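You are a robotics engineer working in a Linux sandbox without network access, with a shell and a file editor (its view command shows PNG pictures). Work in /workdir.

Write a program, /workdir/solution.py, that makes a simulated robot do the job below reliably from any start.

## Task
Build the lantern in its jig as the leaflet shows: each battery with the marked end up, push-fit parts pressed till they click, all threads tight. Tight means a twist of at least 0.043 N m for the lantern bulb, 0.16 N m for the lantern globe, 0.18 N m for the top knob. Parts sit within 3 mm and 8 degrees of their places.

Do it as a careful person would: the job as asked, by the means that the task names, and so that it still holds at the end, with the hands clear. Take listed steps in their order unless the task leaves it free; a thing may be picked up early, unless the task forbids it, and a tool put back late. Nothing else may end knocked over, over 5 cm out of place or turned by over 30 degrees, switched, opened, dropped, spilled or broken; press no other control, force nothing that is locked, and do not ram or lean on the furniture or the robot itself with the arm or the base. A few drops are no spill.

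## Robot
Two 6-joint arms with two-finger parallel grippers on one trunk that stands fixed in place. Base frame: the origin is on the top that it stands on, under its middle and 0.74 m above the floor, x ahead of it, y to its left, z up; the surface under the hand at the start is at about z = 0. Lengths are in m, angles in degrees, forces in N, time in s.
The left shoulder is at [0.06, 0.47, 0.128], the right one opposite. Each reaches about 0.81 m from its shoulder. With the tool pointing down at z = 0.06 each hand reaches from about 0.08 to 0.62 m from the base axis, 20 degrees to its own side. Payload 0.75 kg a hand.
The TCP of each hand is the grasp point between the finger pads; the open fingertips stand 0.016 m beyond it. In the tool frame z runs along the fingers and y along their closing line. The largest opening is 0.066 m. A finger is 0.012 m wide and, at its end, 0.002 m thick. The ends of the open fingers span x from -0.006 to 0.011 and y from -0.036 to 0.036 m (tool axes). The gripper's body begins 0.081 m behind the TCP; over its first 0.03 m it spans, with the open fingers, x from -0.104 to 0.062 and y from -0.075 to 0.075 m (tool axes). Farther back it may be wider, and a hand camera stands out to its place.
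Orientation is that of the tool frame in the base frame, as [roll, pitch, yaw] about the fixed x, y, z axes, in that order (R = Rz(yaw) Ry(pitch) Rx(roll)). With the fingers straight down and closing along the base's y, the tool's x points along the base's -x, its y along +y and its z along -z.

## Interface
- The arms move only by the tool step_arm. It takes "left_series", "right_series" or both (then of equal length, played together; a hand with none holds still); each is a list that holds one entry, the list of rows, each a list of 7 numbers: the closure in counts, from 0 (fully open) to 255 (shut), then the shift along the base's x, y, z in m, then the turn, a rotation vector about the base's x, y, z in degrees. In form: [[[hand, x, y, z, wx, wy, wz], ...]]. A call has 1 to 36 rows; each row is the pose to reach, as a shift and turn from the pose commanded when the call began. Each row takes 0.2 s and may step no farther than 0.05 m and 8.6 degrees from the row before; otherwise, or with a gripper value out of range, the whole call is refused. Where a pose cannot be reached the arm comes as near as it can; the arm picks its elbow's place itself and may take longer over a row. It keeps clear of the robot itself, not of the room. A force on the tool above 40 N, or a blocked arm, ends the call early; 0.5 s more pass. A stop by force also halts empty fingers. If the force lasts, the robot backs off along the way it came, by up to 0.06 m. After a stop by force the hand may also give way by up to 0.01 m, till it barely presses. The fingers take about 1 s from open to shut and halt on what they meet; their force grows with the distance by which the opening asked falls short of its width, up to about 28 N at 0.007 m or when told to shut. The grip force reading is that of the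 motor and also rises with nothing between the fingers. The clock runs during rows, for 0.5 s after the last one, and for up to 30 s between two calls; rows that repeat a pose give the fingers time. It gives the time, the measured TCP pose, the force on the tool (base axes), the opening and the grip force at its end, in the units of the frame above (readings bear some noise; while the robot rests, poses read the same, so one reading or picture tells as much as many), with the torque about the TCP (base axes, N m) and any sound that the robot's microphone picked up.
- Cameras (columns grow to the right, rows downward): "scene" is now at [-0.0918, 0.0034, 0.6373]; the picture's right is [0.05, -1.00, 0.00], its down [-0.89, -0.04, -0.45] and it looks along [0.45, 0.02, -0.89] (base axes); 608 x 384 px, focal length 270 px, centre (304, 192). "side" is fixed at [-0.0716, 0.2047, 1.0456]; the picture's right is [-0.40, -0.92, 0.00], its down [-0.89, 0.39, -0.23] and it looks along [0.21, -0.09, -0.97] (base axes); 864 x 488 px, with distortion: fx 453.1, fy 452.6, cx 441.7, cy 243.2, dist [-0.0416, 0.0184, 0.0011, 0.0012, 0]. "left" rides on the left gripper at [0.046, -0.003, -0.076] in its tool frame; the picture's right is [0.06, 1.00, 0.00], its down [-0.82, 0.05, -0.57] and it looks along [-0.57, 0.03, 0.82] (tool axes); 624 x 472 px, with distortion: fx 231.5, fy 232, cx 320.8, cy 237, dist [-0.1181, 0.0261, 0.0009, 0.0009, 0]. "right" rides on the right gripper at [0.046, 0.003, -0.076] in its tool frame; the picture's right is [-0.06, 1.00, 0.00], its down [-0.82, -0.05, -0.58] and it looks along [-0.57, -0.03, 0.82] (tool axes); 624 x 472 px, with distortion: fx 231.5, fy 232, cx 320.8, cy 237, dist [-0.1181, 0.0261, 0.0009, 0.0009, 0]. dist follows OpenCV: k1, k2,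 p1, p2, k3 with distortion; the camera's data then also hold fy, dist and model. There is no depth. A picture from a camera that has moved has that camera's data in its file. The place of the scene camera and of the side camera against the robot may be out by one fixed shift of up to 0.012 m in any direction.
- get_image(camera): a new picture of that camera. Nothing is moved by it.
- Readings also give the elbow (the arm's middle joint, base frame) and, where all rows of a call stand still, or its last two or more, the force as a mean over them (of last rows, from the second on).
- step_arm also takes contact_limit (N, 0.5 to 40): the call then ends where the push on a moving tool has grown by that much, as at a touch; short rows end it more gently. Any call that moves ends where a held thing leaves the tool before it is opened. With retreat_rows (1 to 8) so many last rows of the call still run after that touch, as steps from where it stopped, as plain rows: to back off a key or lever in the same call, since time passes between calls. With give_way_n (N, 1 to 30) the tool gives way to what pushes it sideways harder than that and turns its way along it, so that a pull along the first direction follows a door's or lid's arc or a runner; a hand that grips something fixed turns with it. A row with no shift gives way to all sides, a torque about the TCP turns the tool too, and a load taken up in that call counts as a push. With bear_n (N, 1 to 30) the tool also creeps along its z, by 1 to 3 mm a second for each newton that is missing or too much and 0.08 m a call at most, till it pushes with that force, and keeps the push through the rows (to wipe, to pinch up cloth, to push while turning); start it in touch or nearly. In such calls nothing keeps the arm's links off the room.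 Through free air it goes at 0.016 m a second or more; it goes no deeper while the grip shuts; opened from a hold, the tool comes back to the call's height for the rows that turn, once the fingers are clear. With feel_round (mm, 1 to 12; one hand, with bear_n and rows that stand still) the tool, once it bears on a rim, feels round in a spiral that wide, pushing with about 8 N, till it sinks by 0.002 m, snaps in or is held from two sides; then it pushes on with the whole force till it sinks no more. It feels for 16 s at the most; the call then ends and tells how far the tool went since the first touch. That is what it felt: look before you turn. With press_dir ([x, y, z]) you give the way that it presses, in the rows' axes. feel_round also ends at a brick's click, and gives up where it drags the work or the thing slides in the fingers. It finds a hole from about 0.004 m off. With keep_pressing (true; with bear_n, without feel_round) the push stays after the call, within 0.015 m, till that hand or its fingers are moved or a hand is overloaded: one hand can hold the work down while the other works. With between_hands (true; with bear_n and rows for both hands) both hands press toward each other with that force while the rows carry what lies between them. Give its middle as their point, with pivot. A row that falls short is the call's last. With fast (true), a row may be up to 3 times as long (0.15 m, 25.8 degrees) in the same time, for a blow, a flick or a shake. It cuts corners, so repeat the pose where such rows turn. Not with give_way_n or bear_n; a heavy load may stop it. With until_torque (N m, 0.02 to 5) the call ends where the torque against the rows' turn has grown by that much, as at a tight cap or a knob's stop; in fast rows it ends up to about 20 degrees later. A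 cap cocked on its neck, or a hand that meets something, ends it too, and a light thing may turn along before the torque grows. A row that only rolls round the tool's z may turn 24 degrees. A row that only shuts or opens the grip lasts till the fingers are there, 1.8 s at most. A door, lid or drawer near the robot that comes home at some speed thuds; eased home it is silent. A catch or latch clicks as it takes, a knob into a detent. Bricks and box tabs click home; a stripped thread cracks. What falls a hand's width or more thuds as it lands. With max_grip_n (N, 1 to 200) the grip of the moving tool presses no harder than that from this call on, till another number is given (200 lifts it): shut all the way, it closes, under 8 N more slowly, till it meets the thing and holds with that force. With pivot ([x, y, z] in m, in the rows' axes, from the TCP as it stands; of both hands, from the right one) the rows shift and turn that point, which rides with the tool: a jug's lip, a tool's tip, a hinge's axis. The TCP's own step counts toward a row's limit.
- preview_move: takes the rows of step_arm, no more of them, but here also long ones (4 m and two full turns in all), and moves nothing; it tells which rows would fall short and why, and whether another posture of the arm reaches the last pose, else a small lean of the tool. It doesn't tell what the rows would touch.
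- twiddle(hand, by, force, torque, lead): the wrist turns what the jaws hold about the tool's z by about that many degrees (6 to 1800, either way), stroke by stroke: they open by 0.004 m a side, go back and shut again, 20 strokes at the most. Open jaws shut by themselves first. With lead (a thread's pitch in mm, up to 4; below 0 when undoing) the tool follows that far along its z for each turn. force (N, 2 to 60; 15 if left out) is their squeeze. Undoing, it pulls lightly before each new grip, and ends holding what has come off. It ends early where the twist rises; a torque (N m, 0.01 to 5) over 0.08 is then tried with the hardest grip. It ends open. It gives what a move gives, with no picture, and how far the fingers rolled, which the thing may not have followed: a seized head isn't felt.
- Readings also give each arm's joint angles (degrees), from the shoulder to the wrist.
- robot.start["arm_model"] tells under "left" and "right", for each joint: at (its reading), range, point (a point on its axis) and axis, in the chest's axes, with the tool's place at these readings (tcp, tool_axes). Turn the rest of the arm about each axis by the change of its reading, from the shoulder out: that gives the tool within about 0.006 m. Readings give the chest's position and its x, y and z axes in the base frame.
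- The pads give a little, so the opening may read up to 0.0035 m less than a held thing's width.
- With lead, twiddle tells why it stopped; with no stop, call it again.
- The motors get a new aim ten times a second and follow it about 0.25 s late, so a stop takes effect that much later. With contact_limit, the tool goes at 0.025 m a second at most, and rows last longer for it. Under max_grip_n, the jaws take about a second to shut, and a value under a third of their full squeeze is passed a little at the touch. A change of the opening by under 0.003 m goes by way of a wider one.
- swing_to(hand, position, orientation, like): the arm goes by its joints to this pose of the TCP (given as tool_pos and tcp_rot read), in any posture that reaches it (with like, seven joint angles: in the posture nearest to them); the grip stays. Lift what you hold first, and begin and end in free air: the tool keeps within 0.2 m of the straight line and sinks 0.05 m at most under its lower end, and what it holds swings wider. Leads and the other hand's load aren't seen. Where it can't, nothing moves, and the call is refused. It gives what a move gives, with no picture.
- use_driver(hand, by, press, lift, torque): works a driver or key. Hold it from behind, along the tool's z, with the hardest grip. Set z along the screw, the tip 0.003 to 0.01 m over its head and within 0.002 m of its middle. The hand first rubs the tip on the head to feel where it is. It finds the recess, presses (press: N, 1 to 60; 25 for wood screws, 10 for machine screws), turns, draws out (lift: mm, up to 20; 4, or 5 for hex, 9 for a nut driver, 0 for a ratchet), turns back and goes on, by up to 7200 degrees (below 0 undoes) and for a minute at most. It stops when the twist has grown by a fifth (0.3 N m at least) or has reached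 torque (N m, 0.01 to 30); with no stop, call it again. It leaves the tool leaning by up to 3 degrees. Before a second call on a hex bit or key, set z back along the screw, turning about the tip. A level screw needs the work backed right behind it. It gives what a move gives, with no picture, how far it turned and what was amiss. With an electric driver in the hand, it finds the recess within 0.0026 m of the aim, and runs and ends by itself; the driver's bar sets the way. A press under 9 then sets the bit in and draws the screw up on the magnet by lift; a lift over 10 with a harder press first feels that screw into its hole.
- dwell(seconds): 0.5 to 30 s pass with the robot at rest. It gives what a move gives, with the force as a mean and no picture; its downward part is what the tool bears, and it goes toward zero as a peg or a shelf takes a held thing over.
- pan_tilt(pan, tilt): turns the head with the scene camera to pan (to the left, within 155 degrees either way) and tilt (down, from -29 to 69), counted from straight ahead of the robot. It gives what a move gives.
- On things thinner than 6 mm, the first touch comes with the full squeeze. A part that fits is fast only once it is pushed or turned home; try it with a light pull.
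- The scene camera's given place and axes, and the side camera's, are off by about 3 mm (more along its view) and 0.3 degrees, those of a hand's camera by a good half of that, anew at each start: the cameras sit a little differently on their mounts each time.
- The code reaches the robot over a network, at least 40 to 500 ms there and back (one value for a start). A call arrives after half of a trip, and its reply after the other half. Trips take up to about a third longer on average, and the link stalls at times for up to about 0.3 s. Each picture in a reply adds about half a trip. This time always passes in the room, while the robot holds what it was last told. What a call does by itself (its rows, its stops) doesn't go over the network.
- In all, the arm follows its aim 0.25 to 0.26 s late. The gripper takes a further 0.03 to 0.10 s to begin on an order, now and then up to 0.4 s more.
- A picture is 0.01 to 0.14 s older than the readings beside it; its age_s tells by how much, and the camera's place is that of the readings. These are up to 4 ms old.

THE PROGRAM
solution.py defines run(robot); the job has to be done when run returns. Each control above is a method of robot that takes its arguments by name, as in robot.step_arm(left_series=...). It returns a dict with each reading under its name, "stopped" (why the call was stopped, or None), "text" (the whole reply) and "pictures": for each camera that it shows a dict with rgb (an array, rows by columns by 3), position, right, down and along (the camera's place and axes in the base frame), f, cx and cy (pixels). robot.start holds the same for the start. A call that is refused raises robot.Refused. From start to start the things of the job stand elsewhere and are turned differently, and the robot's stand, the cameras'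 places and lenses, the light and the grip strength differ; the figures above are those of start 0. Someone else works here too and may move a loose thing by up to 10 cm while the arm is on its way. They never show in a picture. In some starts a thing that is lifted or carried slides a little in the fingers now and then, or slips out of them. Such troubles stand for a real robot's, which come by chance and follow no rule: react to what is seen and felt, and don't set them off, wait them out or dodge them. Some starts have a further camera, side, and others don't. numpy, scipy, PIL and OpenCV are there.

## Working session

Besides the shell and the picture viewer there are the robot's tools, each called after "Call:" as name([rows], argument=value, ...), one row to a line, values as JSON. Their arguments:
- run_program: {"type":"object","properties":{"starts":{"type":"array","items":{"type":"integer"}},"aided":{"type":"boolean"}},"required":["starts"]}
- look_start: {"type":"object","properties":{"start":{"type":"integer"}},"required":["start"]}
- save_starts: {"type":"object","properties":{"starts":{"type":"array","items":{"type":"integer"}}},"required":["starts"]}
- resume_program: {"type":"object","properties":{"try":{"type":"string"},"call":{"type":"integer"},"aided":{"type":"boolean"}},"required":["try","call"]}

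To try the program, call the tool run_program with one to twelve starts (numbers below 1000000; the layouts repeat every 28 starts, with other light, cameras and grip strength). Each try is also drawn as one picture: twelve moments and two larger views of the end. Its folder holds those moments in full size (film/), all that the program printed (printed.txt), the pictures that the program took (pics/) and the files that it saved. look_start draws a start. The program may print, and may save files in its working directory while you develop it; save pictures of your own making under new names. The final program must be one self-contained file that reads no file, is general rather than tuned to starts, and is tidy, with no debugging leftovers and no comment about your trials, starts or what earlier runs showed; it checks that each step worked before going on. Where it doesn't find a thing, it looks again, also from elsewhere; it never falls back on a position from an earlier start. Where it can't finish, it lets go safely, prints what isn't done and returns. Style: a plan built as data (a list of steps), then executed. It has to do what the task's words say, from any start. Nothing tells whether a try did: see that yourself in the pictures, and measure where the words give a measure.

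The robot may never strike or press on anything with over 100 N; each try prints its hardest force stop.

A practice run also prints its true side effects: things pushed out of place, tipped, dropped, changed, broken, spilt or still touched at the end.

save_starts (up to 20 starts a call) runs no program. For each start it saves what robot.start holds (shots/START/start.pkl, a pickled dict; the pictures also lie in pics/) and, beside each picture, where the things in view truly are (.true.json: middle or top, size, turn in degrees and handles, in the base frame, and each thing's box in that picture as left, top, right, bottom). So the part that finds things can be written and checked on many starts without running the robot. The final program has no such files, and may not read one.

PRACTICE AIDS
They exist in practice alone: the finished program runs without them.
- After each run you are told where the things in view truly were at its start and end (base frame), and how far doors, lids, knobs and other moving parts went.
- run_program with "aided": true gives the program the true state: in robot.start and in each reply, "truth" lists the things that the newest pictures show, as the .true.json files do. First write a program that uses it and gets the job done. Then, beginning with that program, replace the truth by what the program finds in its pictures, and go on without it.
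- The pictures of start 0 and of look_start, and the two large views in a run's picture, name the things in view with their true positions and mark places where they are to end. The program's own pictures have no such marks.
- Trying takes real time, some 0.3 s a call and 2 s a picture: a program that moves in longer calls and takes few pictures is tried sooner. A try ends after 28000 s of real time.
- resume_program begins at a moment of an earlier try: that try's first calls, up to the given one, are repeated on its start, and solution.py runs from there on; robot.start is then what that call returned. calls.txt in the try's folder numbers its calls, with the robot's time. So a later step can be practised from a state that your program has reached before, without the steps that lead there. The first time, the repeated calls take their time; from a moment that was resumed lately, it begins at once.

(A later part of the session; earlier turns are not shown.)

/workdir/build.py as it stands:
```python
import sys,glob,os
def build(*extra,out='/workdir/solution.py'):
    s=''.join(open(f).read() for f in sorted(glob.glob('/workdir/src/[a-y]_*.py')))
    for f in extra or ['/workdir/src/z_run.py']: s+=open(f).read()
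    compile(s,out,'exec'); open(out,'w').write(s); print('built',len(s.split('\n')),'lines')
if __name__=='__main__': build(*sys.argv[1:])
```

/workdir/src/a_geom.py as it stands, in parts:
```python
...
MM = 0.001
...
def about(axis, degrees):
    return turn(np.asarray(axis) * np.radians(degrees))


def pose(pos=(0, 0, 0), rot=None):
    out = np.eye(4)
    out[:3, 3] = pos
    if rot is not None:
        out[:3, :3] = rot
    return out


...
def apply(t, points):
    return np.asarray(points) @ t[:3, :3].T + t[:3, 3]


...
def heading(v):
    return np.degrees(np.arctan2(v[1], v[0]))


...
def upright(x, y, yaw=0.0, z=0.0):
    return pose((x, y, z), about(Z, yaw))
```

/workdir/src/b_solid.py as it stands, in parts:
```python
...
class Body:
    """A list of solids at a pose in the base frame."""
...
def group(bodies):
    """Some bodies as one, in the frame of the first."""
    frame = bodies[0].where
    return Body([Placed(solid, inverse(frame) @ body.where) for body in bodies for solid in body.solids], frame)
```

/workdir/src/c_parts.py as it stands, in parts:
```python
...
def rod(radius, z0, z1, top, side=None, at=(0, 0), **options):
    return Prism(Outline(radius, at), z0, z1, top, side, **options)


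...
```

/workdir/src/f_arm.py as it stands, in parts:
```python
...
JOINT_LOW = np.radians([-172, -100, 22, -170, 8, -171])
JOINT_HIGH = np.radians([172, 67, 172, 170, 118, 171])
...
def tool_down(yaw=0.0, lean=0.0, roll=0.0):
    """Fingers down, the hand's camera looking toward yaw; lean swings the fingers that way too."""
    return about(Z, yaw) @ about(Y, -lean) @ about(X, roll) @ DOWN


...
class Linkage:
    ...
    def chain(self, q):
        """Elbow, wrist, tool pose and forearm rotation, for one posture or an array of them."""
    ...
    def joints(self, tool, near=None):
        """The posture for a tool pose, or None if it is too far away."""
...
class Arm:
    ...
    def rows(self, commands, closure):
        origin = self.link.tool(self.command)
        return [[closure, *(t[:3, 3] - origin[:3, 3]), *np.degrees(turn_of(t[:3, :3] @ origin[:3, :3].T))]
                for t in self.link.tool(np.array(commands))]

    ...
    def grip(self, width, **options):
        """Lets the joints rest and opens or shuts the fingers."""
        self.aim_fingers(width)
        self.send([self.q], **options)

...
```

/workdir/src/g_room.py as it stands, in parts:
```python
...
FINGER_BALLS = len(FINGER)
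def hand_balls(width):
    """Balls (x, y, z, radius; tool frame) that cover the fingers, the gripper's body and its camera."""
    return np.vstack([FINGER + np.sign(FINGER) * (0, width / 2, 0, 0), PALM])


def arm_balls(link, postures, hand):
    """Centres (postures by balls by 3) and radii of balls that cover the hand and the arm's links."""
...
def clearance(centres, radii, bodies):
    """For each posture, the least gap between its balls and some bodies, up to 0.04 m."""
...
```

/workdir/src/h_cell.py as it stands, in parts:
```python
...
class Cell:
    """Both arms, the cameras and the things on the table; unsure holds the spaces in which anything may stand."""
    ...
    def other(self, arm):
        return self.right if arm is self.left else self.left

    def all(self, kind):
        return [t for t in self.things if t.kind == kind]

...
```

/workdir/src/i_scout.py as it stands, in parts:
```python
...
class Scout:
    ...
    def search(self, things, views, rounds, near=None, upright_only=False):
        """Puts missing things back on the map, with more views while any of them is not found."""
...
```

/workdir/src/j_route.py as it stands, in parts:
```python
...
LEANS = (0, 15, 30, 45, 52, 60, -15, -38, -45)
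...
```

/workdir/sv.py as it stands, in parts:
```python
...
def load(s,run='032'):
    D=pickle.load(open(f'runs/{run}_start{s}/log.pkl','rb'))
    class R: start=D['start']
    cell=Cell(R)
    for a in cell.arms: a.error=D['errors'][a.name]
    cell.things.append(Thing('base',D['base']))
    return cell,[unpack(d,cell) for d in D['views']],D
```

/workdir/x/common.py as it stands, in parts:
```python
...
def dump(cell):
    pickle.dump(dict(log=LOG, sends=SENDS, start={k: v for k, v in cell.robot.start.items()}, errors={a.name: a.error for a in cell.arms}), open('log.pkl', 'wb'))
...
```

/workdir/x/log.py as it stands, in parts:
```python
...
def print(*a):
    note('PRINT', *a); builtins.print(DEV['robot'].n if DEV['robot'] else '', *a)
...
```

View /workdir/start0/pics/000_scene.png

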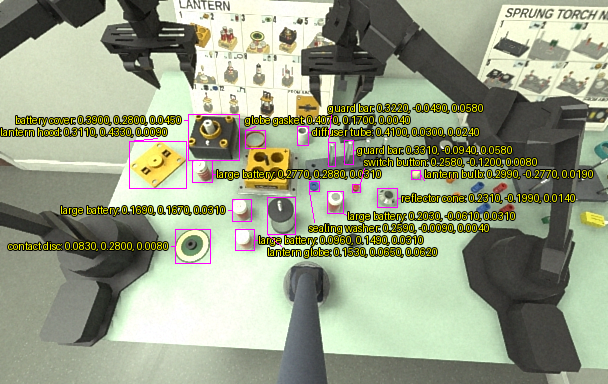

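```bash
cd /workdir; grep -h "out of reach\|robot's body" runs/034_start*/log.txt | cut -c1-330 | head -8; ls x; cat x/common.py | head -50; python3 - <<'E'
import pickle
s=pickle.load(open('shots/0/start.pkl','rb'))
print(s['arm_model']['left'])
E
```

```text
 162    >> left hand out of reach, approached as far as the arm can: row 2 (row 2: the arm would meet the robot's body; short by 0.012 m and 0.0 degrees)
 162 PRINT battery: the left arm was stopped: out of reach
 170    >> left hand out of reach, approached as far as the arm can: row 1 (row 1: the arm would meet the robot's body; short by 0.004 m and 1.0 degrees)
 170 PRINT battery: the left arm was stopped: out of reach
 177    >> left hand out of reach, approached as far as the arm can: row 2 (row 2: the arm would meet the robot's body; short by 0.004 m and 0.0 degrees)
 177 PRINT battery: the left arm was stopped: out of reach
 247    >> left hand out of reach, approached as far as the arm can: row 2 (row 2: the arm would meet the robot's body; short by 0.015 m and 0.0 degrees)
 247 PRINT battery: the left arm was stopped: out of reach
cal1.py
common.py
dev.py
e1.py
e10.py
e11.py
e12.py
e13.py
e14.py
e2.py
e3.py
e4.py
e5.py
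e6.py
e7.py
e8.py
e9.py
log.py
s1.py
work.py

import pickle, time
np.set_printoptions(precision=2, suppress=True, linewidth=200)
CAL = {'left': [(-.05,-.05,.16,0,0,0),(0,.2,.24,-45,45,25),(-.1,.05,.16,45,45,0),(.15,.2,.24,0,25,-25),(-.1,0,.16,90,45,0),(-.2,.15,.24,0,45,25),(0,.1,.16,0,45,0),(-.1,.2,.24,0,45,-25)],
 'right': [(-.05,-.1,.24,0,25,25),(-.1,-.1,.16,-45,45,0),(.1,-.25,.24,45,45,0),(-.05,-.2,.24,45,45,-25),(0,-.15,.24,-90,-25,25),(-.05,-.05,.16,0,45,0),(.1,-.25,.24,0,45,25),(-.15,-.2,.24,45,25,-25)]}
LOG = []
def keep(view, tag):
    LOG.append(dict(tag=tag, arm=view.arm.name, q=view.q, rgb=view.rgb.astype(np.uint8), focal=view.focal, centre=view.centre, dist=view.dist,
                    width=view.arm.width, where=view.where, qs={a.name: a.q for a in CELL.arms}, widths={a.name: a.width for a in CELL.arms}))
def dump(cell):
    pickle.dump(dict(log=LOG, sends=SENDS, start={k: v for k, v in cell.robot.start.items()}, errors={a.name: a.error for a in cell.arms}), open('log.pkl', 'wb'))
def park(cell, arm):
    az = 10 * np.sign(arm.link.shoulder[1])
    q = arm.posture(pose(arm.link.shoulder * [1, 1, 0] + about(Z, az) @ (0.3, 0, 0.25), tool_down(az)))
    if np.abs(q - arm.q).max() > 0.1: cell.travel(arm, q)
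AT0 = [('battery', .2108, -.060), ('battery', .1038, .150), ('battery', .1768, .168), ('battery', .28516, .28903), ('disc', .0915, .2806), ('cone', .2384, -.1983),
       ('tube', .4181, .0304), ('gasket', .4153, .1704), ('hood', .3201, .4336, 55.9), ('washer', .2671, -.0076), ('cover', .3986, .2805), ('button', .265, -.1196),
       ('bulb', .3055, -.2765), ('globe', .1609, .0663), ('knob', .119, -.1057), ('rack', .3379, -.0938, 10.7), ('stand', .445, -.1286, 11.9), ('handle', .445, -.1286, 11.9, .004), ('base', .3024, .1156)]
def start0(robot):
    global CELL
    CELL = cell = Cell(robot)
    cell.things = [Thing(k, upright(*at)) for k, *at in AT0]
    rack = [t for t in cell.things if t.kind == 'rack'][0]
    cell.things += [Thing('bar', rack.where @ pose((0, y * MM, .006))) for _, y in BAR_HOLES]
    cell.fixtures.append(Body([slab((20, 270), 0, 300, 'white')], pose((0.505, 0.13, 0), about(Y, 15))))
    D = pickle.load(open('/workdir/runs/007_start0/log.pkl', 'rb'))
    for a in cell.arms: a.error = D['errors'][a.name]
    return cell, [t for t in cell.things if t.kind == 'base'][0]
SENDS = []
def spy(arm, verbose=False):
    send = arm.send
    def wrapped(commands, **o):
        r = send(commands, **o)
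        SENDS.append(dict(arm=arm.name, cmds=np.array(commands), q=arm.q.copy(), force=arm.force, o=o, width=arm.width, clock=arm.reply['clock'], moment=arm.reply[arm.name + '_moment']))
        extra = [l for l in arm.reply['text'].split('\n') if l and not l.startswith(('clock', 'left_', 'right_', 'chest', 'head', 'left joints', 'right joints', 'stops so far'))]
        if extra or r: print('   >>', r, extra)
        return r
    arm.send = wrapped
def calibrate(cell, base):
    cal = Calibration(cell, base)
    for arm in cell.arms:
        park(cell, cell.other(arm))
        az = heading(base.where[:3, 3] - arm.link.shoulder)
        for dx, dy, z, yaw, lean, roll in CAL[arm.name]:
            for up in (0, 0.02, 0.04, 0.06, 0.08):
                q = arm.posture(pose(base.where[:3, 3] * [1, 1, 0] + (dx, dy, z + up), tool_down(az + yaw, lean, roll)))
                if q is not None and cell.room(arm, [q]) > 0.03: break
            else:
                print('skip', arm.name, dx, dy); continue
            t0 = time.process_time(); cell.travel(arm, q); t1 = time.process_time()
{'at': [32.59, -3.18, 0.0, 87.1, -0.03, 96.77, 32.49], 'range': [[-175.0, 175.0], [-104.0, 70.0], [0.0, 0.0], [2.0, 178.0], [-175.0, 175.0], [-105.0, 126.0], [-175.0, 175.0]], 'point': [[0.06, 0.47, -0.048], [0.06, 0.47, 0.0], [0.06, 0.47, 0.0], [0.0961, 0.4469, 0.3029], [0.2636, 0.3398, 0.324], [0.3474, 0.2862, 0.3346], [0.3464, 0.2869, 0.2299]], 'axis': [[0.0, 0.0, -1.0], [0.5387, 0.8425, 0.0], [0.0, 0.0, 0.0], [0.5387, 0.8425, 0.0], [-0.8378, 0.5357, -0.1058], [0.5387, 0.8425, 0.0004], [0.01, -0.0069, 0.9999]], 'slides': [False, False, False, False, False, False, False], 'tcp': [0.3455, 0.2876, 0.1349], 'tool_axes': [[-1.0, 0.001, 0.0092], [0.0011, 1.0, 0.0069], [-0.0092, 0.0069, -0.9999]]}
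```

```bash
cd /workdir; cat > x/p1.py <<'E'

import pickle, time
def run(robot):
    cell = Cell(robot); rng = np.random.default_rng(0); out = []; t0 = time.time()
    for arm in cell.arms:
        while len(out) < (700 if arm is cell.left else 1000):
            r, az, z = rng.uniform(.09, .3), rng.uniform(-120, 30) * np.sign(arm.link.shoulder[1]), rng.choice([rng.uniform(.01, .07), rng.uniform(.01, .25)])
            tool = pose(arm.link.shoulder * (1, 1, 0) + about(Z, az) @ (r, 0, z), tool_down(rng.uniform(0, 360), rng.choice(LEANS)))
            q = arm.link.joints(tool)
            if q is None or not np.all((q > JOINT_LOW) & (q < JOINT_HIGH)): continue
            qs = np.linspace(arm.q, q, 4)[1:]
            try:
                rep = robot.preview_move(**{arm.name + '_series': [[[float(v) for v in row] for row in arm.rows(qs, 0)]]})
            except robot.Refused as e:
                print(e); continue
            out.append((arm.name, qs, rep['text']))
            if len(out) < 5: print(rep['text'][:500], time.time() - t0)
    pickle.dump(out, open('pv.pkl', 'wb')); print(time.time() - t0)
E
python3 build.py x/p1.py
```

```text
built 2107 lines
```

Call:
run_program(starts=[0], aided=true)

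```text
start 0: the program ran to its end; ended at 69 s after 1000 calls; force stops 0; side effects: none; picture: runs/035_start0/film.png
truly, at the start (base frame, m): large battery middle [0.203, -0.061, 0.031], turned 83.0 degrees; large battery middle [0.096, 0.149, 0.031], turned 46.0 degrees; large battery middle [0.169, 0.167, 0.031], turned 113.0 degrees; large battery middle [0.277, 0.288, 0.031], turned -63.0 degrees; contact disc middle [0.083, 0.28, 0.008], turned 47.0 degrees; reflector cone middle [0.231, -0.199, 0.014], turned 151.0 degrees; diffuser tube middle [0.41, 0.03, 0.024], turned -138.0 degrees; globe gasket middle [0.407, 0.17, 0.004], turned 115.0 degrees; lantern hood middle [0.311, 0.433, 0.009], turned 146.0 degrees; sealing washer middle [0.259, -0.009, 0.004], turned -105.0 degrees; battery cover middle [0.39, 0.28, 0.045], turned -90.0 degrees; switch button middle [0.258, -0.12, 0.008], turned 47.0 degrees; lantern bulb middle [0.299, -0.277, 0.019], turned 102.0 degrees; lantern globe middle [0.153, 0.065, 0.062], turned 131.0 degrees; guard bar middle [0.322, -0.049, 0.058], turned -79.0 degrees; guard bar middle [0.331, -0.094, 0.058], turned -79.0 degrees
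truly, at the end (base frame, m): large battery middle [0.203, -0.061, 0.031], turned 83.0 degrees; large battery middle [0.096, 0.149, 0.031], turned 46.0 degrees; large battery middle [0.169, 0.167, 0.031], turned 113.0 degrees; large battery middle [0.277, 0.288, 0.031], turned -63.0 degrees; contact disc middle [0.083, 0.28, 0.008], turned 47.0 degrees; reflector cone middle [0.231, -0.199, 0.014], turned 151.0 degrees; diffuser tube middle [0.41, 0.03, 0.024], turned -138.0 degrees; globe gasket middle [0.407, 0.17, 0.004], turned 115.0 degrees; lantern hood middle [0.311, 0.433, 0.009], turned 146.0 degrees; sealing washer middle [0.259, -0.009, 0.004], turned -105.0 degrees; battery cover middle [0.39, 0.28, 0.045], turned -90.0 degrees; switch button middle [0.258, -0.12, 0.008], turned 47.0 degrees; lantern bulb middle [0.299, -0.277, 0.019], turned 102.0 degrees; lantern globe middle [0.153, 0.065, 0.062], turned 131.0 degrees; guard bar middle [0.322, -0.049, 0.058], turned -79.0 degrees; guard bar middle [0.331, -0.094, 0.058], turned -79.0 degrees
every row is in reach 0.25948452949523926
every row is in reach 0.4627234935760498
every row is in reach 0.669511079788208
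left hand would fall short: row 3 (row 3: the arm would meet the robot's body; short by 0.023 m and 8.0 degrees; no clear posture reaches the last pose from here; it does with the tool turned by [17.0, 23.0, 7.0] degrees about the base axes) 0.9628839492797852
288.7869465351105
```

```bash
cd /workdir; cat > t.py <<'E'
from geo0 import *
import collections
D=pickle.load(open('runs/035_start0/pv.pkl','rb'))
c=collections.Counter()
for n,qs,t in D:
    why=re.findall(r'row (\d): ([^;]*);',t)
    c[n,tuple(why)]+=1
for k,v in c.most_common(): print(v,k)
st=pickle.load(open('shots/0/start.pkl','rb'))
import matplotlib
E
python3 t.py 2>&1 | tail -30
```

```text
467 ('left', ())
187 ('right', ())
165 ('left', (('3', "the arm would meet the robot's body"),))
78 ('right', (('3', "the arm would meet the robot's body"),))
65 ('left', (('3', 'joint 6 at its end (1 is at the shoulder)'),))
28 ('right', (('3', 'joint 6 at its end (1 is at the shoulder)'),))
6 ('right', (('2', "the arm would meet the robot's body"),))
3 ('left', (('2', 'joint 6 at its end (1 is at the shoulder)'),))
1 ('right', (('2', 'joint 6 at its end (1 is at the shoulder)'),))
Traceback (most recent call last):
  File "/workdir/t.py", line 10, in <module>
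    import matplotlib
ModuleNotFoundError: No module named 'matplotlib'
```

```bash
cd /workdir; cat > t.py <<'E'
from geo0 import *
D=pickle.load(open('runs/035_start0/pv.pkl','rb'))
st=pickle.load(open('shots/0/start.pkl','rb'))
class R: start=st
cell=Cell(R)
S=[]
for n,qs,t in D:
    why=re.findall(r'row (\d): ([^;]*);',t)
    if why and (why[0][0]!='3' or 'joint' in why[0][1]): continue
    arm=getattr(cell,n); q=qs[-1]; e,w,T,f=arm.link.chain(q)
    m=re.search(r'short by ([\d.]+) m',t)
    c,r=arm_balls(arm.link,q[None],hand_balls(.066))
    nh=len(hand_balls(.066))
    own=cell.fixtures[1+(n=='right')]
    S.append(dict(n=n,q=q,T=T,bad=bool(why),short=float(m.group(1)) if m else 0,e=e,w=w,sh=arm.link.shoulder,
       own=clearance(c[:,:nh],r[:nh],[own])[0], col=clearance(c,r,cell.fixtures[:1])[0], table=(c[0,:nh,2]-r[:nh])[FINGER_BALLS:].min()))
pickle.dump(S,open('/tmp/S.pkl','wb'))
bad=np.array([s['bad'] for s in S]); own=np.array([s['own'] for s in S]); col=np.array([s['col'] for s in S]); rr=np.array([np.linalg.norm((s['T'][:3,3]-s['sh'])[:2]) for s in S])
for lo,hi in zip([-1,-.02,0,.01,.02,.03,.0399],[-.02,0,.01,.02,.03,.0399,1]):
    k=(own>=lo)&(own<hi); print('own',lo,hi,k.sum(),bad[k].sum())
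for lo in np.arange(.09,.3,.02):
    k=(rr>=lo)&(rr<lo+.02); print('r %.2f'%lo,k.sum(),bad[k].sum())
for s in sorted([s for s in S if s['bad']],key=lambda s:-np.linalg.norm((s['T'][:3,3]-s['sh'])[:2]))[:14]:
    print(s['n'],np.round(np.degrees(s['q'])),np.round((s['T'][:3,3]-s['sh']*(1,1,0))/MM),s['short'],'own %.0f col %.0f'%(s['own']/MM,s['col']/MM),np.round((s['w']-s['sh']*(1,1,0))/MM))
E
python3 t.py 2>&1 | tail -40
```

```text
own -1 -0.02 125 120
own -0.02 0 99 69
own 0 0.01 40 30
own 0.01 0.02 52 19
own 0.02 0.03 45 2
own 0.03 0.0399 62 1
own 0.0399 1 474 2
r 0.09 95 73
r 0.11 79 52
r 0.13 68 43
r 0.15 81 40
r 0.17 97 16
r 0.19 80 9
r 0.21 92 5
r 0.23 74 1
r 0.25 84 3
r 0.27 105 1
r 0.29 42 0
right [108.   4. 124. -10.  64. -30.] [-54. 270.  42.] 0.103 own 40 col 40 [-95. 301. 235.]
right [-43. -16. 159.  83.  19.  72.] [ 234. -128.   33.] 0.025 own 11 col 40 [ 113. -104.  191.]
left [ 26. -27. 162. -76.  27. -76.] [255. -26.  69.] 0.008 own -6 col 40 [117. -57. 211.]
right [116.   3. 127.  -4.  64. -12.] [-100.  235.   37.] 0.148 own 40 col 40 [-133.  275.  230.]
left [  41.  -35.  166.  -63.    9. -110.] [ 199. -140.   69.] 0.01 own -12 col 40 [ 77. -68. 210.]
left [139.  -5. 159. -68.  50. -35.] [ -37. -218.   22.] 0.033 own -14 col 40 [-124. -107.  163.]
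left [ 31. -23. 163.  63.  37.  68.] [ 108. -189.   39.] 0.015 own -25 col 40 [111. -66. 196.]
right [125.   2. 156. -64.  68. 158.] [ 61. 205.  46.] 0.004 own 14 col 40 [-103.  150.  146.]
right [ -40.    8.  153.   61.   68. -161.] [210.  35.  33.] 0.004 own 7 col 40 [ 152. -128.  133.]
left [  88.  -38.  167.  -50.   27. -105.] [  77. -195.   56.] 0.014 own -46 col 40 [  4. -97. 213.]
right [-53. -25. 169.  74.  43.  53.] [200. -50.  42.] 0.044 own -44 col 40 [ 63. -84. 183.]
left [  34.  -10.  168.   73.   64. -155.] [  -9. -202.   57.] 0.007 own -23 col 40 [100. -67. 156.]
left [105.  -2. 159. -62.  69. 156.] [ 130. -154.   55.] 0.003 own 10 col 40 [ -43. -162.  155.]
left [ 14.   1. 154.  54.  56.  28.] [ 111. -165.   12.] 0.014 own 3 col 40 [185. -45. 154.]
```

```bash
cd /workdir; cat > t.py <<'E'
from geo0 import *
from scipy.optimize import differential_evolution
S=pickle.load(open('/tmp/S.pkl','rb'))
S=[s for s in S if s['T'][0,3]>-0.02 and s['table']>0]
H=hand_balls(.066)
bad=np.array([s['bad'] for s in S])
P=np.array([(apply(s['T'],H[:,:3])-s['sh']*(1,1,0))@about(Z,heading(s['w']-s['sh'])) for s in S])/MM; rad=H[:,3]/MM
U=np.array([(s['e']-s['sh'])@about(Z,heading(s['w']-s['sh'])) for s in S])/MM
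def cyl(R,h,x=0):
    a=np.hypot(P[...,0]-x,P[...,1])-R; b=P[...,2]-h
    return np.hypot(np.maximum(a,0),np.maximum(b,0))+np.minimum(np.maximum(a,b),0)-rad
def cl(p):
    d=np.minimum(cyl(p[0],p[1]),cyl(p[2],p[3]))
    d[:,:FINGER_BALLS]+=p[4]
    return d.min(1)
def loss(p):
    d=cl(p); return np.log1p(np.exp(np.clip(np.where(bad,d,-d)/3,-30,30))).sum()
r=differential_evolution(loss,[(80,150),(10,80),(50,130),(80,220),(-20,20)],seed=0,maxiter=40,popsize=10)
print(r.x,r.fun,len(S),bad.sum()); d=cl(r.x)
for lo,hi in zip([-99,-10,-5,0,5,10,15],[-10,-5,0,5,10,15,999]):
    k=(d>=lo)&(d<hi); print(lo,hi,k.sum(),bad[k].sum())
for i in np.flatnonzero(bad&(d>8)):
    s=S[i]; print(s['n'],np.round(np.degrees(s['q'])),np.round((s['T'][:3,3]-s['sh']*(1,1,0))/MM),s['short'],'d %.0f'%d[i],np.round((s['w']-s['sh']*(1,1,0))/MM))
E
python3 t.py 2>&1 | tail -40
```

```text
[ 97.45  64.58  50.   126.7  -15.24] 103.5682847565107 868 241
-99 -10 204 202
-10 -5 17 10
-5 0 25 15
0 5 26 12
5 10 16 0
10 15 19 0
15 999 561 2
left [ -10.  -60.  148.   27.  105. -113.] [ 39. -84. 167.] 0.007 d 16 [ 68.  12. 340.]
right [108.   4. 124. -10.  64. -30.] [-54. 270.  42.] 0.103 d 119 [-95. 301. 235.]
```

```bash
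cd /workdir; cat > t.py <<'E'
import json,glob,numpy as np,collections
rows=[]
for s in range(28):
    seen={}
    for f in glob.glob(f'shots/{s}/pics/*.true.json'):
        d=json.load(open(f)); d=d['things'] if isinstance(d,dict) else d
        for t in d:
            p=t.get('middle',t.get('top')); seen[(t['name'],round(p[0],2),round(p[1],2))]=(p,t)
    for (n,_,_),(p,t) in seen.items(): rows.append((s,n,*p))
P=np.array([r[2:] for r in rows])
print(len(rows),P.min(0),P.max(0))
for name,d in (('left',np.hypot(P[:,0]-.06,P[:,1]-.47)),('right',np.hypot(P[:,0]-.06,P[:,1]+.47)),('col',np.hypot(P[:,0],P[:,1])),('x',P[:,0])):
    print(name,[(rows[i][0],rows[i][1].split()[-1],int(d[i]*1000)) for i in np.argsort(d)[:12]])
z=collections.defaultdict(collections.Counter)
for r in rows: z[r[1]][int(r[4]*1000)]+=1
for k,v in z.items(): print(k,dict(v))
E
python3 t.py
cat > x/p1.py <<'E'

import pickle, time
def run(robot):
    cell = Cell(robot); rng = np.random.default_rng(1); out = []; t0 = time.time()
    for arm in cell.arms:
        while len(out) < (400 if arm is cell.left else 700):
            at = rng.uniform(0.0, .2), rng.uniform(-.1, .3) * np.sign(arm.link.shoulder[1]), rng.choice([rng.uniform(.01, .07), rng.uniform(.01, .3)])
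            tool = pose(at, tool_down(rng.uniform(0, 360), rng.choice(LEANS)))
            q = arm.link.joints(tool)
            if q is None or not np.all((q > JOINT_LOW) & (q < JOINT_HIGH)) or abs(q[5] - arm.q[5]) > 2.9: continue
            if clearance(*arm_balls(arm.link, q[None], hand_balls(.066)), cell.fixtures)[0] < -0.01: continue
            qs = np.linspace(arm.q, q, 4)[1:]
            rep = robot.preview_move(**{arm.name + '_series': [[[float(v) for v in row] for row in arm.rows(qs, 0)]]})
            out.append((arm.name, qs, rep['text']))
    pickle.dump(out, open('pv.pkl', 'wb')); print(time.time() - t0)
E
python3 build.py x/p1.py
```

```text
built 2104 linesTraceback (most recent call last):
  File "/workdir/t.py", line 8, in <module>
    p=t.get('middle',t.get('top')); seen[(t['name'],round(p[0],2),round(p[1],2))]=(p,t)
                                                          ~^^^
TypeError: 'NoneType' object is not subscriptable
```

Call:
run_program(starts=[0], aided=true)

```text
start 0: the program ran to its end; ended at 50 s after 700 calls; force stops 0; side effects: none; picture: runs/036_start0/film.png
truly, at the start (base frame, m): large battery middle [0.203, -0.061, 0.031], turned 83.0 degrees; large battery middle [0.096, 0.149, 0.031], turned 46.0 degrees; large battery middle [0.169, 0.167, 0.031], turned 113.0 degrees; large battery middle [0.277, 0.288, 0.031], turned -63.0 degrees; contact disc middle [0.083, 0.28, 0.008], turned 47.0 degrees; reflector cone middle [0.231, -0.199, 0.014], turned 151.0 degrees; diffuser tube middle [0.41, 0.03, 0.024], turned -138.0 degrees; globe gasket middle [0.407, 0.17, 0.004], turned 115.0 degrees; lantern hood middle [0.311, 0.433, 0.009], turned 146.0 degrees; sealing washer middle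 [0.259, -0.009, 0.004], turned -105.0 degrees; battery cover middle [0.39, 0.28, 0.045], turned -90.0 degrees; switch button middle [0.258, -0.12, 0.008], turned 47.0 degrees; lantern bulb middle [0.299, -0.277, 0.019], turned 102.0 degrees; lantern globe middle [0.153, 0.065, 0.062], turned 131.0 degrees; guard bar middle [0.322, -0.049, 0.058], turned -79.0 degrees; guard bar middle [0.331, -0.094, 0.058], turned -79.0 degrees
truly, at the end (base frame, m): large battery middle [0.203, -0.061, 0.031], turned 83.0 degrees; large battery middle [0.096, 0.149, 0.031], turned 46.0 degrees; large battery middle [0.169, 0.167, 0.031], turned 113.0 degrees; large battery middle [0.277, 0.288, 0.031], turned -63.0 degrees; contact disc middle [0.083, 0.28, 0.008], turned 47.0 degrees; reflector cone middle [0.231, -0.199, 0.014], turned 151.0 degrees; diffuser tube middle [0.41, 0.03, 0.024], turned -138.0 degrees; globe gasket middle [0.407, 0.17, 0.004], turned 115.0 degrees; lantern hood middle [0.311, 0.433, 0.009], turned 146.0 degrees; sealing washer middle [0.259, -0.009, 0.004], turned -105.0 degrees; battery cover middle [0.39, 0.28, 0.045], turned -90.0 degrees; switch button middle [0.258, -0.12, 0.008], turned 47.0 degrees; lantern bulb middle [0.299, -0.277, 0.019], turned 102.0 degrees; lantern globe middle [0.153, 0.065, 0.062], turned 131.0 degrees; guard bar middle [0.322, -0.049, 0.058], turned -79.0 degrees; guard bar middle [0.331, -0.094, 0.058], turned -79.0 degrees
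191.53028059005737
```

```bash
cd /workdir; sed -i "s/p=t.get('middle',t.get('top')); seen/p=t.get('middle',t.get('top'))\n            if p: seen/" t.py; python3 t.py; cat > t2.py <<'E'
from geo0 import *
D=pickle.load(open('runs/036_start0/pv.pkl','rb'))
st=pickle.load(open('shots/0/start.pkl','rb'))
class R: start=st
cell=Cell(R)
S=[]
for n,qs,t in D:
    why=re.findall(r'row (\d): ([^;]*);',t)
    if why and (why[0][0]!='3' or 'joint' in why[0][1]): continue
    arm=getattr(cell,n); q=qs[-1]; e,w,T,f=arm.link.chain(q)
    m=re.search(r'short by ([\d.]+) m',t)
    c,r=arm_balls(arm.link,q[None],hand_balls(.066))
    o=cell.other(arm); oc,orr=arm_balls(o.link,o.q[None],hand_balls(.066))
    S.append(dict(n=n,q=q,T=T,bad=bool(why),why=why,short=float(m.group(1)) if m else 0,w=w,col=clearance(c,r,cell.fixtures[:1])[0],own=clearance(c[:,:-13],r[:-13],cell.fixtures[1:])[0],oth=(cdist(c[0],oc[0])-r[:,None]-orr).min()))
bad=np.array([s['bad'] for s in S]); col=np.array([s['col'] for s in S])
print(len(S),bad.sum())
for lo,hi in zip([-1,-.02,0,.01,.02,.03,.0399],[-.02,0,.01,.02,.03,.0399,1]):
    k=(col>=lo)&(col<hi); print('col',lo,hi,k.sum(),bad[k].sum())
for s in sorted([s for s in S if s['bad']],key=lambda s:-s['col'])[:25]:
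    print(s['n'],np.round(np.degrees(s['q'])),np.round(s['T'][:3,3]/MM),s['short'],'own %.0f col %.0f oth %.0f'%(s['own']/MM,s['col']/MM,s['oth']/MM),np.round(s['w']/MM),s['why'][0][1][:20])
E
python3 t2.py
```

```text
641 10
col -1 -0.02 0 0
col -0.02 0 28 2
col 0 0.01 39 0
col 0.01 0.02 45 2
col 0.02 0.03 28 0
col 0.03 0.0399 31 0
col 0.0399 1 470 6
left [152.   4. 149. -49.  76. 157.] [ 17. 282.  55.] 0.007 own 29 col 40 oth 419 [-133.  369.  154.] the arm would meet t
left [140.   8. 153. -55.  70. 162.] [ 68. 274.  33.] 0.016 own 4 col 40 oth 376 [-92. 340. 133.] the arm would meet t
right [106.  13. 130. -41.  60. -41.] [  96. -184.   11.] 0.087 own 40 col 40 oth 448 [ -27. -175.  168.] the arm would meet t
right [108. -23. 160. -18.  32.  53.] [  34. -287.   12.] 0.003 own 5 col 40 oth 521 [  16. -336.  205.] the arm would meet t
right [122.   3. 152. -52.  58. 152.] [  90. -270.   11.] 0.003 own 17 col 40 oth 507 [ -48. -298.  152.] the arm would meet t
right [108.   3. 125. -15.  60. -53.] [  15. -184.   45.] 0.12 own 40 col 40 oth 447 [ -35. -175.  238.] the arm would meet t
right [112.  21. 110. -18.  84. -22.] [   8. -187.   34.] 0.11 own 40 col 14 oth 455 [ -88. -111.  191.] the arm would meet t
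right [115.  29.  98. -24. 109. 158.] [  11. -181.   80.] 0.101 own 40 col 10 oth 429 [-122.  -71.  180.] the arm would meet t
left [  69.   39.   90.   69.   67. -123.] [ 74. -48.  37.] 0.01 own 40 col -3 oth 105 [227.  32. 137.] the arm would meet t
left [  74.   32.   91.   47.   72. -119.] [45.  8. 47.] 0.014 own 40 col -6 oth 122 [185.  27. 188.] the arm would meet tTraceback (most recent call last):
  File "/workdir/t.py", line 12, in <module>
    print(len(rows),P.min(0),P.max(0))
                    ~~~~~^^^
    return umr_minimum(a, axis, None, out, keepdims, initial, where)
ValueError: zero-size array to reduction operation minimum which has no identity
```

```bash
cd /workdir; python3 -c "
import json
d=json.load(open('shots/4/pics/'+sorted(__import__('os').listdir('shots/4/pics'))[-1])); print(str(d)[:700])"; ls shots/4/pics; sed -n 1,60p geo0.py
```

```text
{'time_s': 0.0, 'things': [{'name': 'large battery', 'centre': [0.195, 0.134, 0.031], 'size': [0.033, 0.033, 0.061], 'yaw': -16.0, 'tilt': 0, 'foot_top_z': [0.0, 0.061], 'box': [423, 237, 437, 254]}, {'name': 'large battery', 'centre': [0.192, 0.229, 0.031], 'size': [0.033, 0.033, 0.061], 'yaw': -29.0, 'tilt': 0, 'foot_top_z': [0.0, 0.061], 'box': [395, 215, 409, 233]}, {'name': 'large battery', 'centre': [0.323, 0.246, 0.031], 'size': [0.033, 0.033, 0.061], 'yaw': -49.0, 'tilt': 0, 'foot_top_z': [0.0, 0.061], 'box': [422, 175, 434, 194]}, {'name': 'large battery', 'centre': [0.201, 0.302, 0.031], 'size': [0.033, 0.033, 0.061], 'yaw': -66.0, 'tilt': 0, 'foot_top_z': [0.0, 0.061], 'box': [375
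000_left.json
000_left.png
000_left.true.json
000_right.json
000_right.png
000_right.true.json
000_scene.json
000_scene.png
000_scene.true.json
000_side.json
000_side.png
000_side.true.json
import sys,pickle,copy,time
import glob
for f in sorted(glob.glob('/workdir/src/[a-y]_*.py')): exec(compile(open(f).read(),f,'exec'))
np.set_printoptions(precision=2,suppress=True,linewidth=200)
def tool_pose(r,h): return pose(r[h+'_tool_pos'],Rotation.from_euler('xyz',r[h+'_tcp_rot'],degrees=True).as_matrix())
def fingers(w):
    out=[]
    for s in (-1,1):
        h=w*500
        out.append(Hull([(x,s*(h+y),z) for x,y,z in [(-6.5,-.3,16.5),(11.5,-.3,16.5),(-6.5,3,16.5),(11.5,3,16.5),(-22,-.3,-45),(17,-.3,-45),(-22,26,-45),(17,26,-45)]],'finger'))
    return out
def draw(view,items,scale=3,box=None,flip=True):
    im=np.ascontiguousarray(cv2.resize(view.rgb.astype(np.uint8)[...,::-1],None,fx=scale,fy=scale,interpolation=cv2.INTER_CUBIC))
    for px,col in items:
        for u,v in px: cv2.circle(im,(int(((u+.5)*scale-.5)*16),int(((v+.5)*scale-.5)*16)),20,col,-1,cv2.LINE_AA,4)
    if box is not None:
        b=(np.array(box)*scale).astype(int); im=cv2.getRectSubPix(im,(int(b[2]-b[0]),int(b[3]-b[1])),(float(b[0]+b[2])/2,float(b[1]+b[3])/2))
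    return im[::-1,::-1] if flip else im
def sheet(ims,cols,name='v/a.png'):
    h=max(i.shape[0] for i in ims); w=max(i.shape[1] for i in ims)
    ims=[np.pad(i,((0,h-i.shape[0]),(0,w-i.shape[1]),(0,0))) for i in ims]
    while len(ims)%cols: ims.append(ims[0]*0)
    cv2.imwrite('/workdir/'+name,np.vstack([np.hstack(ims[i:i+cols]) for i in range(0,len(ims),cols)]))
from scipy.optimize import least_squares
def fit_one(view,body,others=(),reaches=(8,5,3,2),shift=30,prior=(0.02,0.1)):
    """move the body only (6 dof)"""
    b0=body.where.copy()
    if shift:
        e=Edges(view,body,others); s,sc=e.best_shift(shift)
        c=apply(body.where,e.points.mean(0)); px=view.project(c); d=np.linalg.norm(c-view.eye)
        Rr=swing(view.rays(px),view.rays(px+s))
        body.where=pose(view.eye)@pose(rot=Rr)@pose(-view.eye)@body.where
    b0=body.where.copy()
    for reach in reaches:
        e=Edges(view,body,others); off,w=e.search(reach); tgt=e.pixels+off[:,None]*e.normals
        def f(x):
            T=nudged(b0,x); return np.r_[w*((view.project(apply(T,e.points))-tgt)*e.normals).sum(1),x[:3]/prior[0],x[3:]/prior[1]]
        s=least_squares(f,gap(b0,body.where),loss='cauchy',f_scale=reach/5,x_scale=[1e-3]*3+[1e-2]*3)
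        body.where=nudged(b0,s.x)
    return e,tgt,w,s.fun[:-6]
def geofit(fn,P,free,views,poses,others,reaches=(5,3,2,2),fixrot=None,verbose=True):
    """fn(P)->solids ; poses per view are free"""
    P=dict(P)
    for reach in reaches:
        H=np.zeros((len(free)+6*len(views),)*2); obs=[]
        for k,v in enumerate(views):
            b=Body(fn(P),poses[k]); full=b.edges(v.eye)[0]
            e=Edges(v,b,others[k]); off,w=e.search(reach); tgt=e.pixels+off[:,None]*e.normals
            idx=[np.argmin(((full-p)**2).sum(1)) for p in e.points]
            dP=[]
            for n in free:
                Q=dict(P); Q[n]+=0.01; dP.append((Body(fn(Q),poses[k]).edges(v.eye)[0][idx]-e.points)/0.01)
            obs.append((e,tgt,w,np.array(dP)))
        x=np.zeros(len(H))
        for it in range(6):
            H[:]=0; g=np.zeros(len(H)); allr=[]
            for k,(v,(e,tgt,w,dP)) in enumerate(zip(views,obs)):
                ii=np.r_[np.arange(len(free)),len(free)+6*k+np.arange(6)]
                def f(y): return ((v.project(apply(nudged(poses[k],y[-6:]),e.points+np.tensordot(y[:-6],dP,1)))-tgt)*e.normals).sum(1)
                y=x[ii]; r=f(y); J=np.array([(f(y+1e-6*np.eye(len(y))[j])-r)/1e-6 for j in range(len(y))]).T
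```

```bash
cd /workdir; sed -i "s/p=t.get('middle',t.get('top'))/p=t.get('centre')/; s/z\[r\[1\]\]\[int(r\[4\]\*1000)\]+=1/z[r[1]][int(r[4]*1000)]+=1/" t.py; python3 t.py
```

```text
448 [-0.013 -0.305  0.004] [0.609 0.531 0.062]
left [(11, 'battery', 132), (3, 'battery', 133), (26, 'battery', 134), (22, 'disc', 142), (20, 'disc', 147), (22, 'battery', 151), (5, 'battery', 154), (10, 'battery', 161), (27, 'disc', 162), (21, 'battery', 164), (2, 'disc', 165), (23, 'disc', 166)]
right [(2, 'washer', 252), (5, 'gasket', 252), (18, 'tube', 260), (3, 'tube', 277), (19, 'washer', 280), (21, 'gasket', 287), (15, 'bulb', 287), (20, 'washer', 288), (13, 'globe', 301), (1, 'tube', 303), (23, 'gasket', 305), (0, 'bulb', 307)]
col [(19, 'bulb', 94), (14, 'cone', 96), (2, 'globe', 101), (3, 'washer', 102), (6, 'battery', 105), (18, 'globe', 117), (21, 'globe', 118), (23, 'globe', 119), (22, 'washer', 121), (14, 'washer', 123), (20, 'cone', 123), (12, 'gasket', 127)]
x [(1, 'battery', -13), (12, 'disc', 35), (9, 'battery', 44), (8, 'disc', 53), (22, 'disc', 61), (21, 'globe', 64), (26, 'battery', 72), (6, 'bulb', 76), (10, 'battery', 80), (5, 'disc', 81), (7, 'battery', 82), (0, 'disc', 83)]
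large battery {31: 112}
contact disc {8: 28}
reflector cone {14: 28}
diffuser tube {24: 28}
globe gasket {4: 28}
lantern hood {9: 28}
sealing washer {4: 28}
battery cover {45: 28}
switch button {8: 28}
lantern bulb {19: 27, 9: 1}
lantern globe {62: 28}
guard bar {58: 56}
```

```bash
cd /workdir; cat > x/p1.py <<'E'

import pickle, time
def run(robot):
    cell = Cell(robot); rng = np.random.default_rng(2); out = []; t0 = time.time(); arm = cell.left; Q = []
    foot = Body([rod(97, 0, 65, 'black')], upright(*arm.link.shoulder[:2]))
    while len(Q) < 330:
        r, az, z = rng.uniform(.11, .17), rng.uniform(-110, 10), rng.uniform(.01, .09)
        tool = pose(arm.link.shoulder * (1, 1, 0) + about(Z, az) @ (r, 0, z), tool_down(rng.uniform(0, 360), rng.choice([0, 0, 0, 15, -15, 30, -38])))
        q = arm.link.joints(tool)
        if q is None or not np.all((q > JOINT_LOW) & (q < JOINT_HIGH)) or abs(q[5] - arm.q[5]) > 2.9: continue
        c, rr = arm_balls(arm.link, q[None], hand_balls(.066))
        if -0.005 < clearance(c[:, :-13], rr[:-13], [foot])[0] < 0.03: Q.append(q)
    for closure in (0, 255):
        if closure: arm.grip(0)
        for q in Q:
            qs = np.linspace(arm.q, q, 4)[1:]
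            rep = robot.preview_move(**{arm.name + '_series': [[[float(v) for v in row] for row in arm.rows(qs, closure)]]})
            out.append((closure, qs, rep['text']))
    pickle.dump(out, open('pv.pkl', 'wb')); print(time.time() - t0)
E
python3 build.py x/p1.py
```

```text
built 2108 lines
```

Call:
run_program(starts=[0], aided=true)

```text
start 0: the program ran to its end; ended at 48 s after 661 calls; force stops 0; side effects: none; picture: runs/037_start0/film.png
truly, at the start (base frame, m): large battery middle [0.203, -0.061, 0.031], turned 83.0 degrees; large battery middle [0.096, 0.149, 0.031], turned 46.0 degrees; large battery middle [0.169, 0.167, 0.031], turned 113.0 degrees; large battery middle [0.277, 0.288, 0.031], turned -63.0 degrees; contact disc middle [0.083, 0.28, 0.008], turned 47.0 degrees; reflector cone middle [0.231, -0.199, 0.014], turned 151.0 degrees; diffuser tube middle [0.41, 0.03, 0.024], turned -138.0 degrees; globe gasket middle [0.407, 0.17, 0.004], turned 115.0 degrees; lantern hood middle [0.311, 0.433, 0.009], turned 146.0 degrees; sealing washer middle [0.259, -0.009, 0.004], turned -105.0 degrees; battery cover middle [0.39, 0.28, 0.045], turned -90.0 degrees; switch button middle [0.258, -0.12, 0.008], turned 47.0 degrees; lantern bulb middle [0.299, -0.277, 0.019], turned 102.0 degrees; lantern globe middle [0.153, 0.065, 0.062], turned 131.0 degrees; guard bar middle [0.322, -0.049, 0.058], turned -79.0 degrees; guard bar middle [0.331, -0.094, 0.058], turned -79.0 degrees
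truly, at the end (base frame, m): large battery middle [0.203, -0.061, 0.031], turned 83.0 degrees; large battery middle [0.096, 0.149, 0.031], turned 46.0 degrees; large battery middle [0.169, 0.167, 0.031], turned 113.0 degrees; large battery middle [0.277, 0.288, 0.031], turned -63.0 degrees; contact disc middle [0.083, 0.28, 0.008], turned 47.0 degrees; reflector cone middle [0.231, -0.199, 0.014], turned 151.0 degrees; diffuser tube middle [0.41, 0.03, 0.024], turned -138.0 degrees; globe gasket middle [0.407, 0.17, 0.004], turned 115.0 degrees; lantern hood middle [0.311, 0.433, 0.009], turned 146.0 degrees; sealing washer middle [0.259, -0.009, 0.004], turned -105.0 degrees; battery cover middle [0.39, 0.28, 0.045], turned -90.0 degrees; switch button middle [0.258, -0.12, 0.008], turned 47.0 degrees; lantern bulb middle [0.299, -0.277, 0.019], turned 102.0 degrees; lantern globe middle [0.153, 0.065, 0.062], turned 131.0 degrees; guard bar middle [0.322, -0.049, 0.058], turned -79.0 degrees; guard bar middle [0.331, -0.094, 0.058], turned -79.0 degrees
214.526752948761
```

```bash
cd /workdir; cat > t.py <<'E'
from geo0 import *
from scipy.optimize import differential_evolution
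D=pickle.load(open('runs/037_start0/pv.pkl','rb'))
st=pickle.load(open('shots/0/start.pkl','rb'))
class R: start=st
cell=Cell(R); arm=cell.left
b=np.array(['robot\'s body' in t for _,_,t in D]).reshape(2,-1); print(b.sum(1),(b[0]!=b[1]).sum())
S=[s for s in pickle.load(open('/tmp/S.pkl','rb')) if s['T'][0,3]>-0.02 and s['table']>0 and s['own']<.035]
for (c,qs,t),bad in zip(D[:330],b[0]):
    if 'joint 6' in t: continue
    e,w,T,f=arm.link.chain(qs[-1]); S.append(dict(T=T,w=w,e=e,sh=arm.link.shoulder,bad=bad,q=qs[-1]))
pickle.dump(S,open('/tmp/S2.pkl','wb'))
bad=np.array([s['bad'] for s in S]); T=np.array([pose(rot=about(Z,-heading(s['w']-s['sh'])))@pose(-s['sh']*(1,1,0))@s['T'] for s in S])
def cl(p):
    R,h,R2,h2, fy,fz,fr, px0,px1,py,pz,pr, my,mz,mr=p
    H=np.array([(0,s*fy,fz,fr) for s in (-1,1)]+[(0,s*my,mz,mr) for s in (-1,1)]+[(x,s*py,pz,pr) for s in (-1,0,1) for x in (px0,px1)])
    P=np.einsum('nij,mj->nmi',T[:,:3,:3],H[:,:3])+T[:,None,:3,3]/MM
    def cyl(R,h):
        a=np.hypot(P[...,0],P[...,1])-R; b=P[...,2]-h
        return np.hypot(np.maximum(a,0),np.maximum(b,0))+np.minimum(np.maximum(a,b),0)-H[:,3]
    return np.minimum(cyl(R,h),cyl(R2,h2))
def loss(p):
    d=cl(p).min(1); return np.log1p(np.exp(np.clip(np.where(bad,d,-d)/2,-30,30))).sum()
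r=differential_evolution(loss,[(80,130),(10,90),(30,100),(80,220),(0,50),(-20,20),(0,40),(-110,-30),(0,70),(0,80),(-140,-60),(5,50),(0,70),(-80,-20),(0,50)],seed=0,maxiter=250,popsize=8,tol=1e-3)
print(np.round(r.x),r.fun,len(S),bad.sum()); d=cl(r.x); print(np.bincount(d.argmin(1)[bad])); d=d.min(1)
for lo,hi in zip([-99,-10,-5,0,5,10,15],[-10,-5,0,5,10,15,999]):
    k=(d>=lo)&(d<hi); print(lo,hi,k.sum(),bad[k].sum())
E
time python3 t.py 2>&1 | tail -40
```

```text
[230  85] 149
[  96.   71.   30.  143.   30.   -3.   32.  -74.   16.   12. -131.   50.   39.  -59.   50.] 123.34629223057155 696 470
[ 92 124  96 123  15   4   0   1  12   3]
-99 -10 348 348
-10 -5 59 55
-5 0 61 42
0 5 64 16
5 10 52 8
10 15 22 0
15 999 90 1
real	0m42.811s
user	0m43.673s
sys	0m0.092s
```

```bash
cd /workdir; cat > t.py <<'E'
from geo0 import *
from scipy.optimize import differential_evolution
D=pickle.load(open('runs/037_start0/pv.pkl','rb'))
st=pickle.load(open('shots/0/start.pkl','rb'))
class R: start=st
cell=Cell(R); arm=cell.left
S=pickle.load(open('/tmp/S2.pkl','rb'))
for s in S: s['wd']=.066
for (c,qs,t) in D[330:]:
    if 'joint 6' in t: continue
    e,w,T,f=arm.link.chain(qs[-1]); S.append(dict(T=T,w=w,e=e,sh=arm.link.shoulder,bad="robot's body" in t,q=qs[-1],wd=0))
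bad=np.array([s['bad'] for s in S]); wd=np.array([s['wd'] for s in S])
P=np.array([(apply(s['T'],hand_balls(s['wd'])[:,:3])-s['sh']*(1,1,0)) for s in S])/MM; rad=hand_balls(0)[:,3]/MM
A=np.hypot(P[...,0],P[...,1]); fz=hand_balls(0)[:,2]/MM
def cl(p):
    a=A-p[0]; b=P[...,2]-p[1]
    d=np.hypot(np.maximum(a,0),np.maximum(b,0))+np.minimum(np.maximum(a,b),0)-rad
    d[:,:FINGER_BALLS]-=p[2]
    return d.min(1)
def loss(p):
    d=cl(p); return np.log1p(np.exp(np.clip(np.where(bad,d,-d)/3,-30,30))).sum()
r=differential_evolution(loss,[(70,130),(10,100),(0,40)],seed=0,maxiter=30,popsize=8)
print(r.x,r.fun); 
for p in (r.x,(98,70,22),(120,85,0)):
  d=cl(p); print(p)
  for lo,hi in zip([-99,-10,-5,0,5,10,15],[-10,-5,0,5,10,15,999]):
    k=(d>=lo)&(d<hi); print('  ',lo,hi,(k&(wd>0)).sum(),bad[k&(wd>0)].sum(),'|',(k&(wd==0)).sum(),bad[k&(wd==0)].sum())
E
time python3 t.py 2>&1 | tail -40
```

```text
[91.13 73.08 20.34] 280.6412458383534
[91.13 73.08 20.34]
   -99 -10 339 334 | 24 24
   -10 -5 65 56 | 30 26
   -5 0 69 47 | 27 16
   0 5 52 20 | 41 14
   5 10 60 7 | 42 2
   10 15 21 3 | 47 3
   15 999 90 3 | 104 0
(98, 70, 22)
   -99 -10 418 403 | 59 51
   -10 -5 63 35 | 33 20
   -5 0 66 17 | 41 9
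   0 5 38 8 | 50 4
   5 10 24 2 | 37 0
   10 15 11 1 | 28 0
   15 999 76 4 | 67 1
(120, 85, 0)
   -99 -10 452 421 | 82 65
   -10 -5 69 29 | 48 17
   -5 0 58 8 | 41 1
   0 5 27 4 | 42 2
   5 10 14 2 | 27 0
   10 15 14 3 | 29 0
   15 999 62 3 | 46 0
real	0m1.730s
user	0m2.091s
sys	0m0.081s
```

```bash
cd /workdir; cat > t.py <<'E'
from geo0 import *
for n,qs,t in pickle.load(open('runs/035_start0/pv.pkl','rb'))+pickle.load(open('runs/036_start0/pv.pkl','rb')):
    if n=='right' and 100<np.degrees(qs[-1][0])<118 and 'joint 6' not in t:
        m=re.search(r'short by ([\d.]+) m',t); print(np.round(np.degrees(qs[-1][:3])),m and m.group(1),end=';')
E
python3 t.py | cut -c1-2500
```

```text
[103.  22. 115.] None;[102.  -8. 146.] None;[109.  -6. 123.] None;[112.  -4. 143.] 0.023;[105. -15. 144.] None;[101. -26. 154.] 0.034;[108.   4. 124.] 0.103;[115.  16. 105.] 0.017;[110.   3. 134.] 0.046;[102. -19. 162.] 0.058;[102.  -1. 134.] None;[118. -52. 154.] 0.004;[114. -49. 159.] 0.047;[117. -37. 165.] 0.031;[103. -40. 164.] 0.02;[114.   9. 144.] 0.006;[116.   3. 127.] 0.148;[101.   8. 141.] None;[106.  13. 130.] 0.087;[104.  14. 134.] None;[108. -33. 168.] None;[103.  21. 120.] None;[116.  -1. 132.] None;[115.  21. 119.] None;[102.  -5. 120.] None;[108. -23. 160.] 0.003;[106.   1.  80.] None;[113. -11. 111.] None;[108.   3. 125.] 0.12;[113.   9. 132.] None;[101.  -5. 140.] None;[102. -15. 147.] None;[110.  21. 132.] None;[100.  11. 128.] None;[112.  15. 130.] None;[102. -25. 131.] None;[112.   1. 137.] None;[101.   3. 127.] None;[109.   4. 137.] None;[115.  12. 129.] None;[104.  15. 121.] None;[104.   2. 105.] None;[100.  -5. 133.] None;[112.  22. 106.] None;[103.  25. 103.] None;[107. -18. 146.] None;[112.  21. 110.] 0.11;[109. -49. 152.] None;[111.   0. 150.] None;[115. -47. 135.]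 None;[104.  -7. 120.] None;[102. -13. 149.] None;[105. -25. 113.] None;[115.  29.  98.] 0.101;
```

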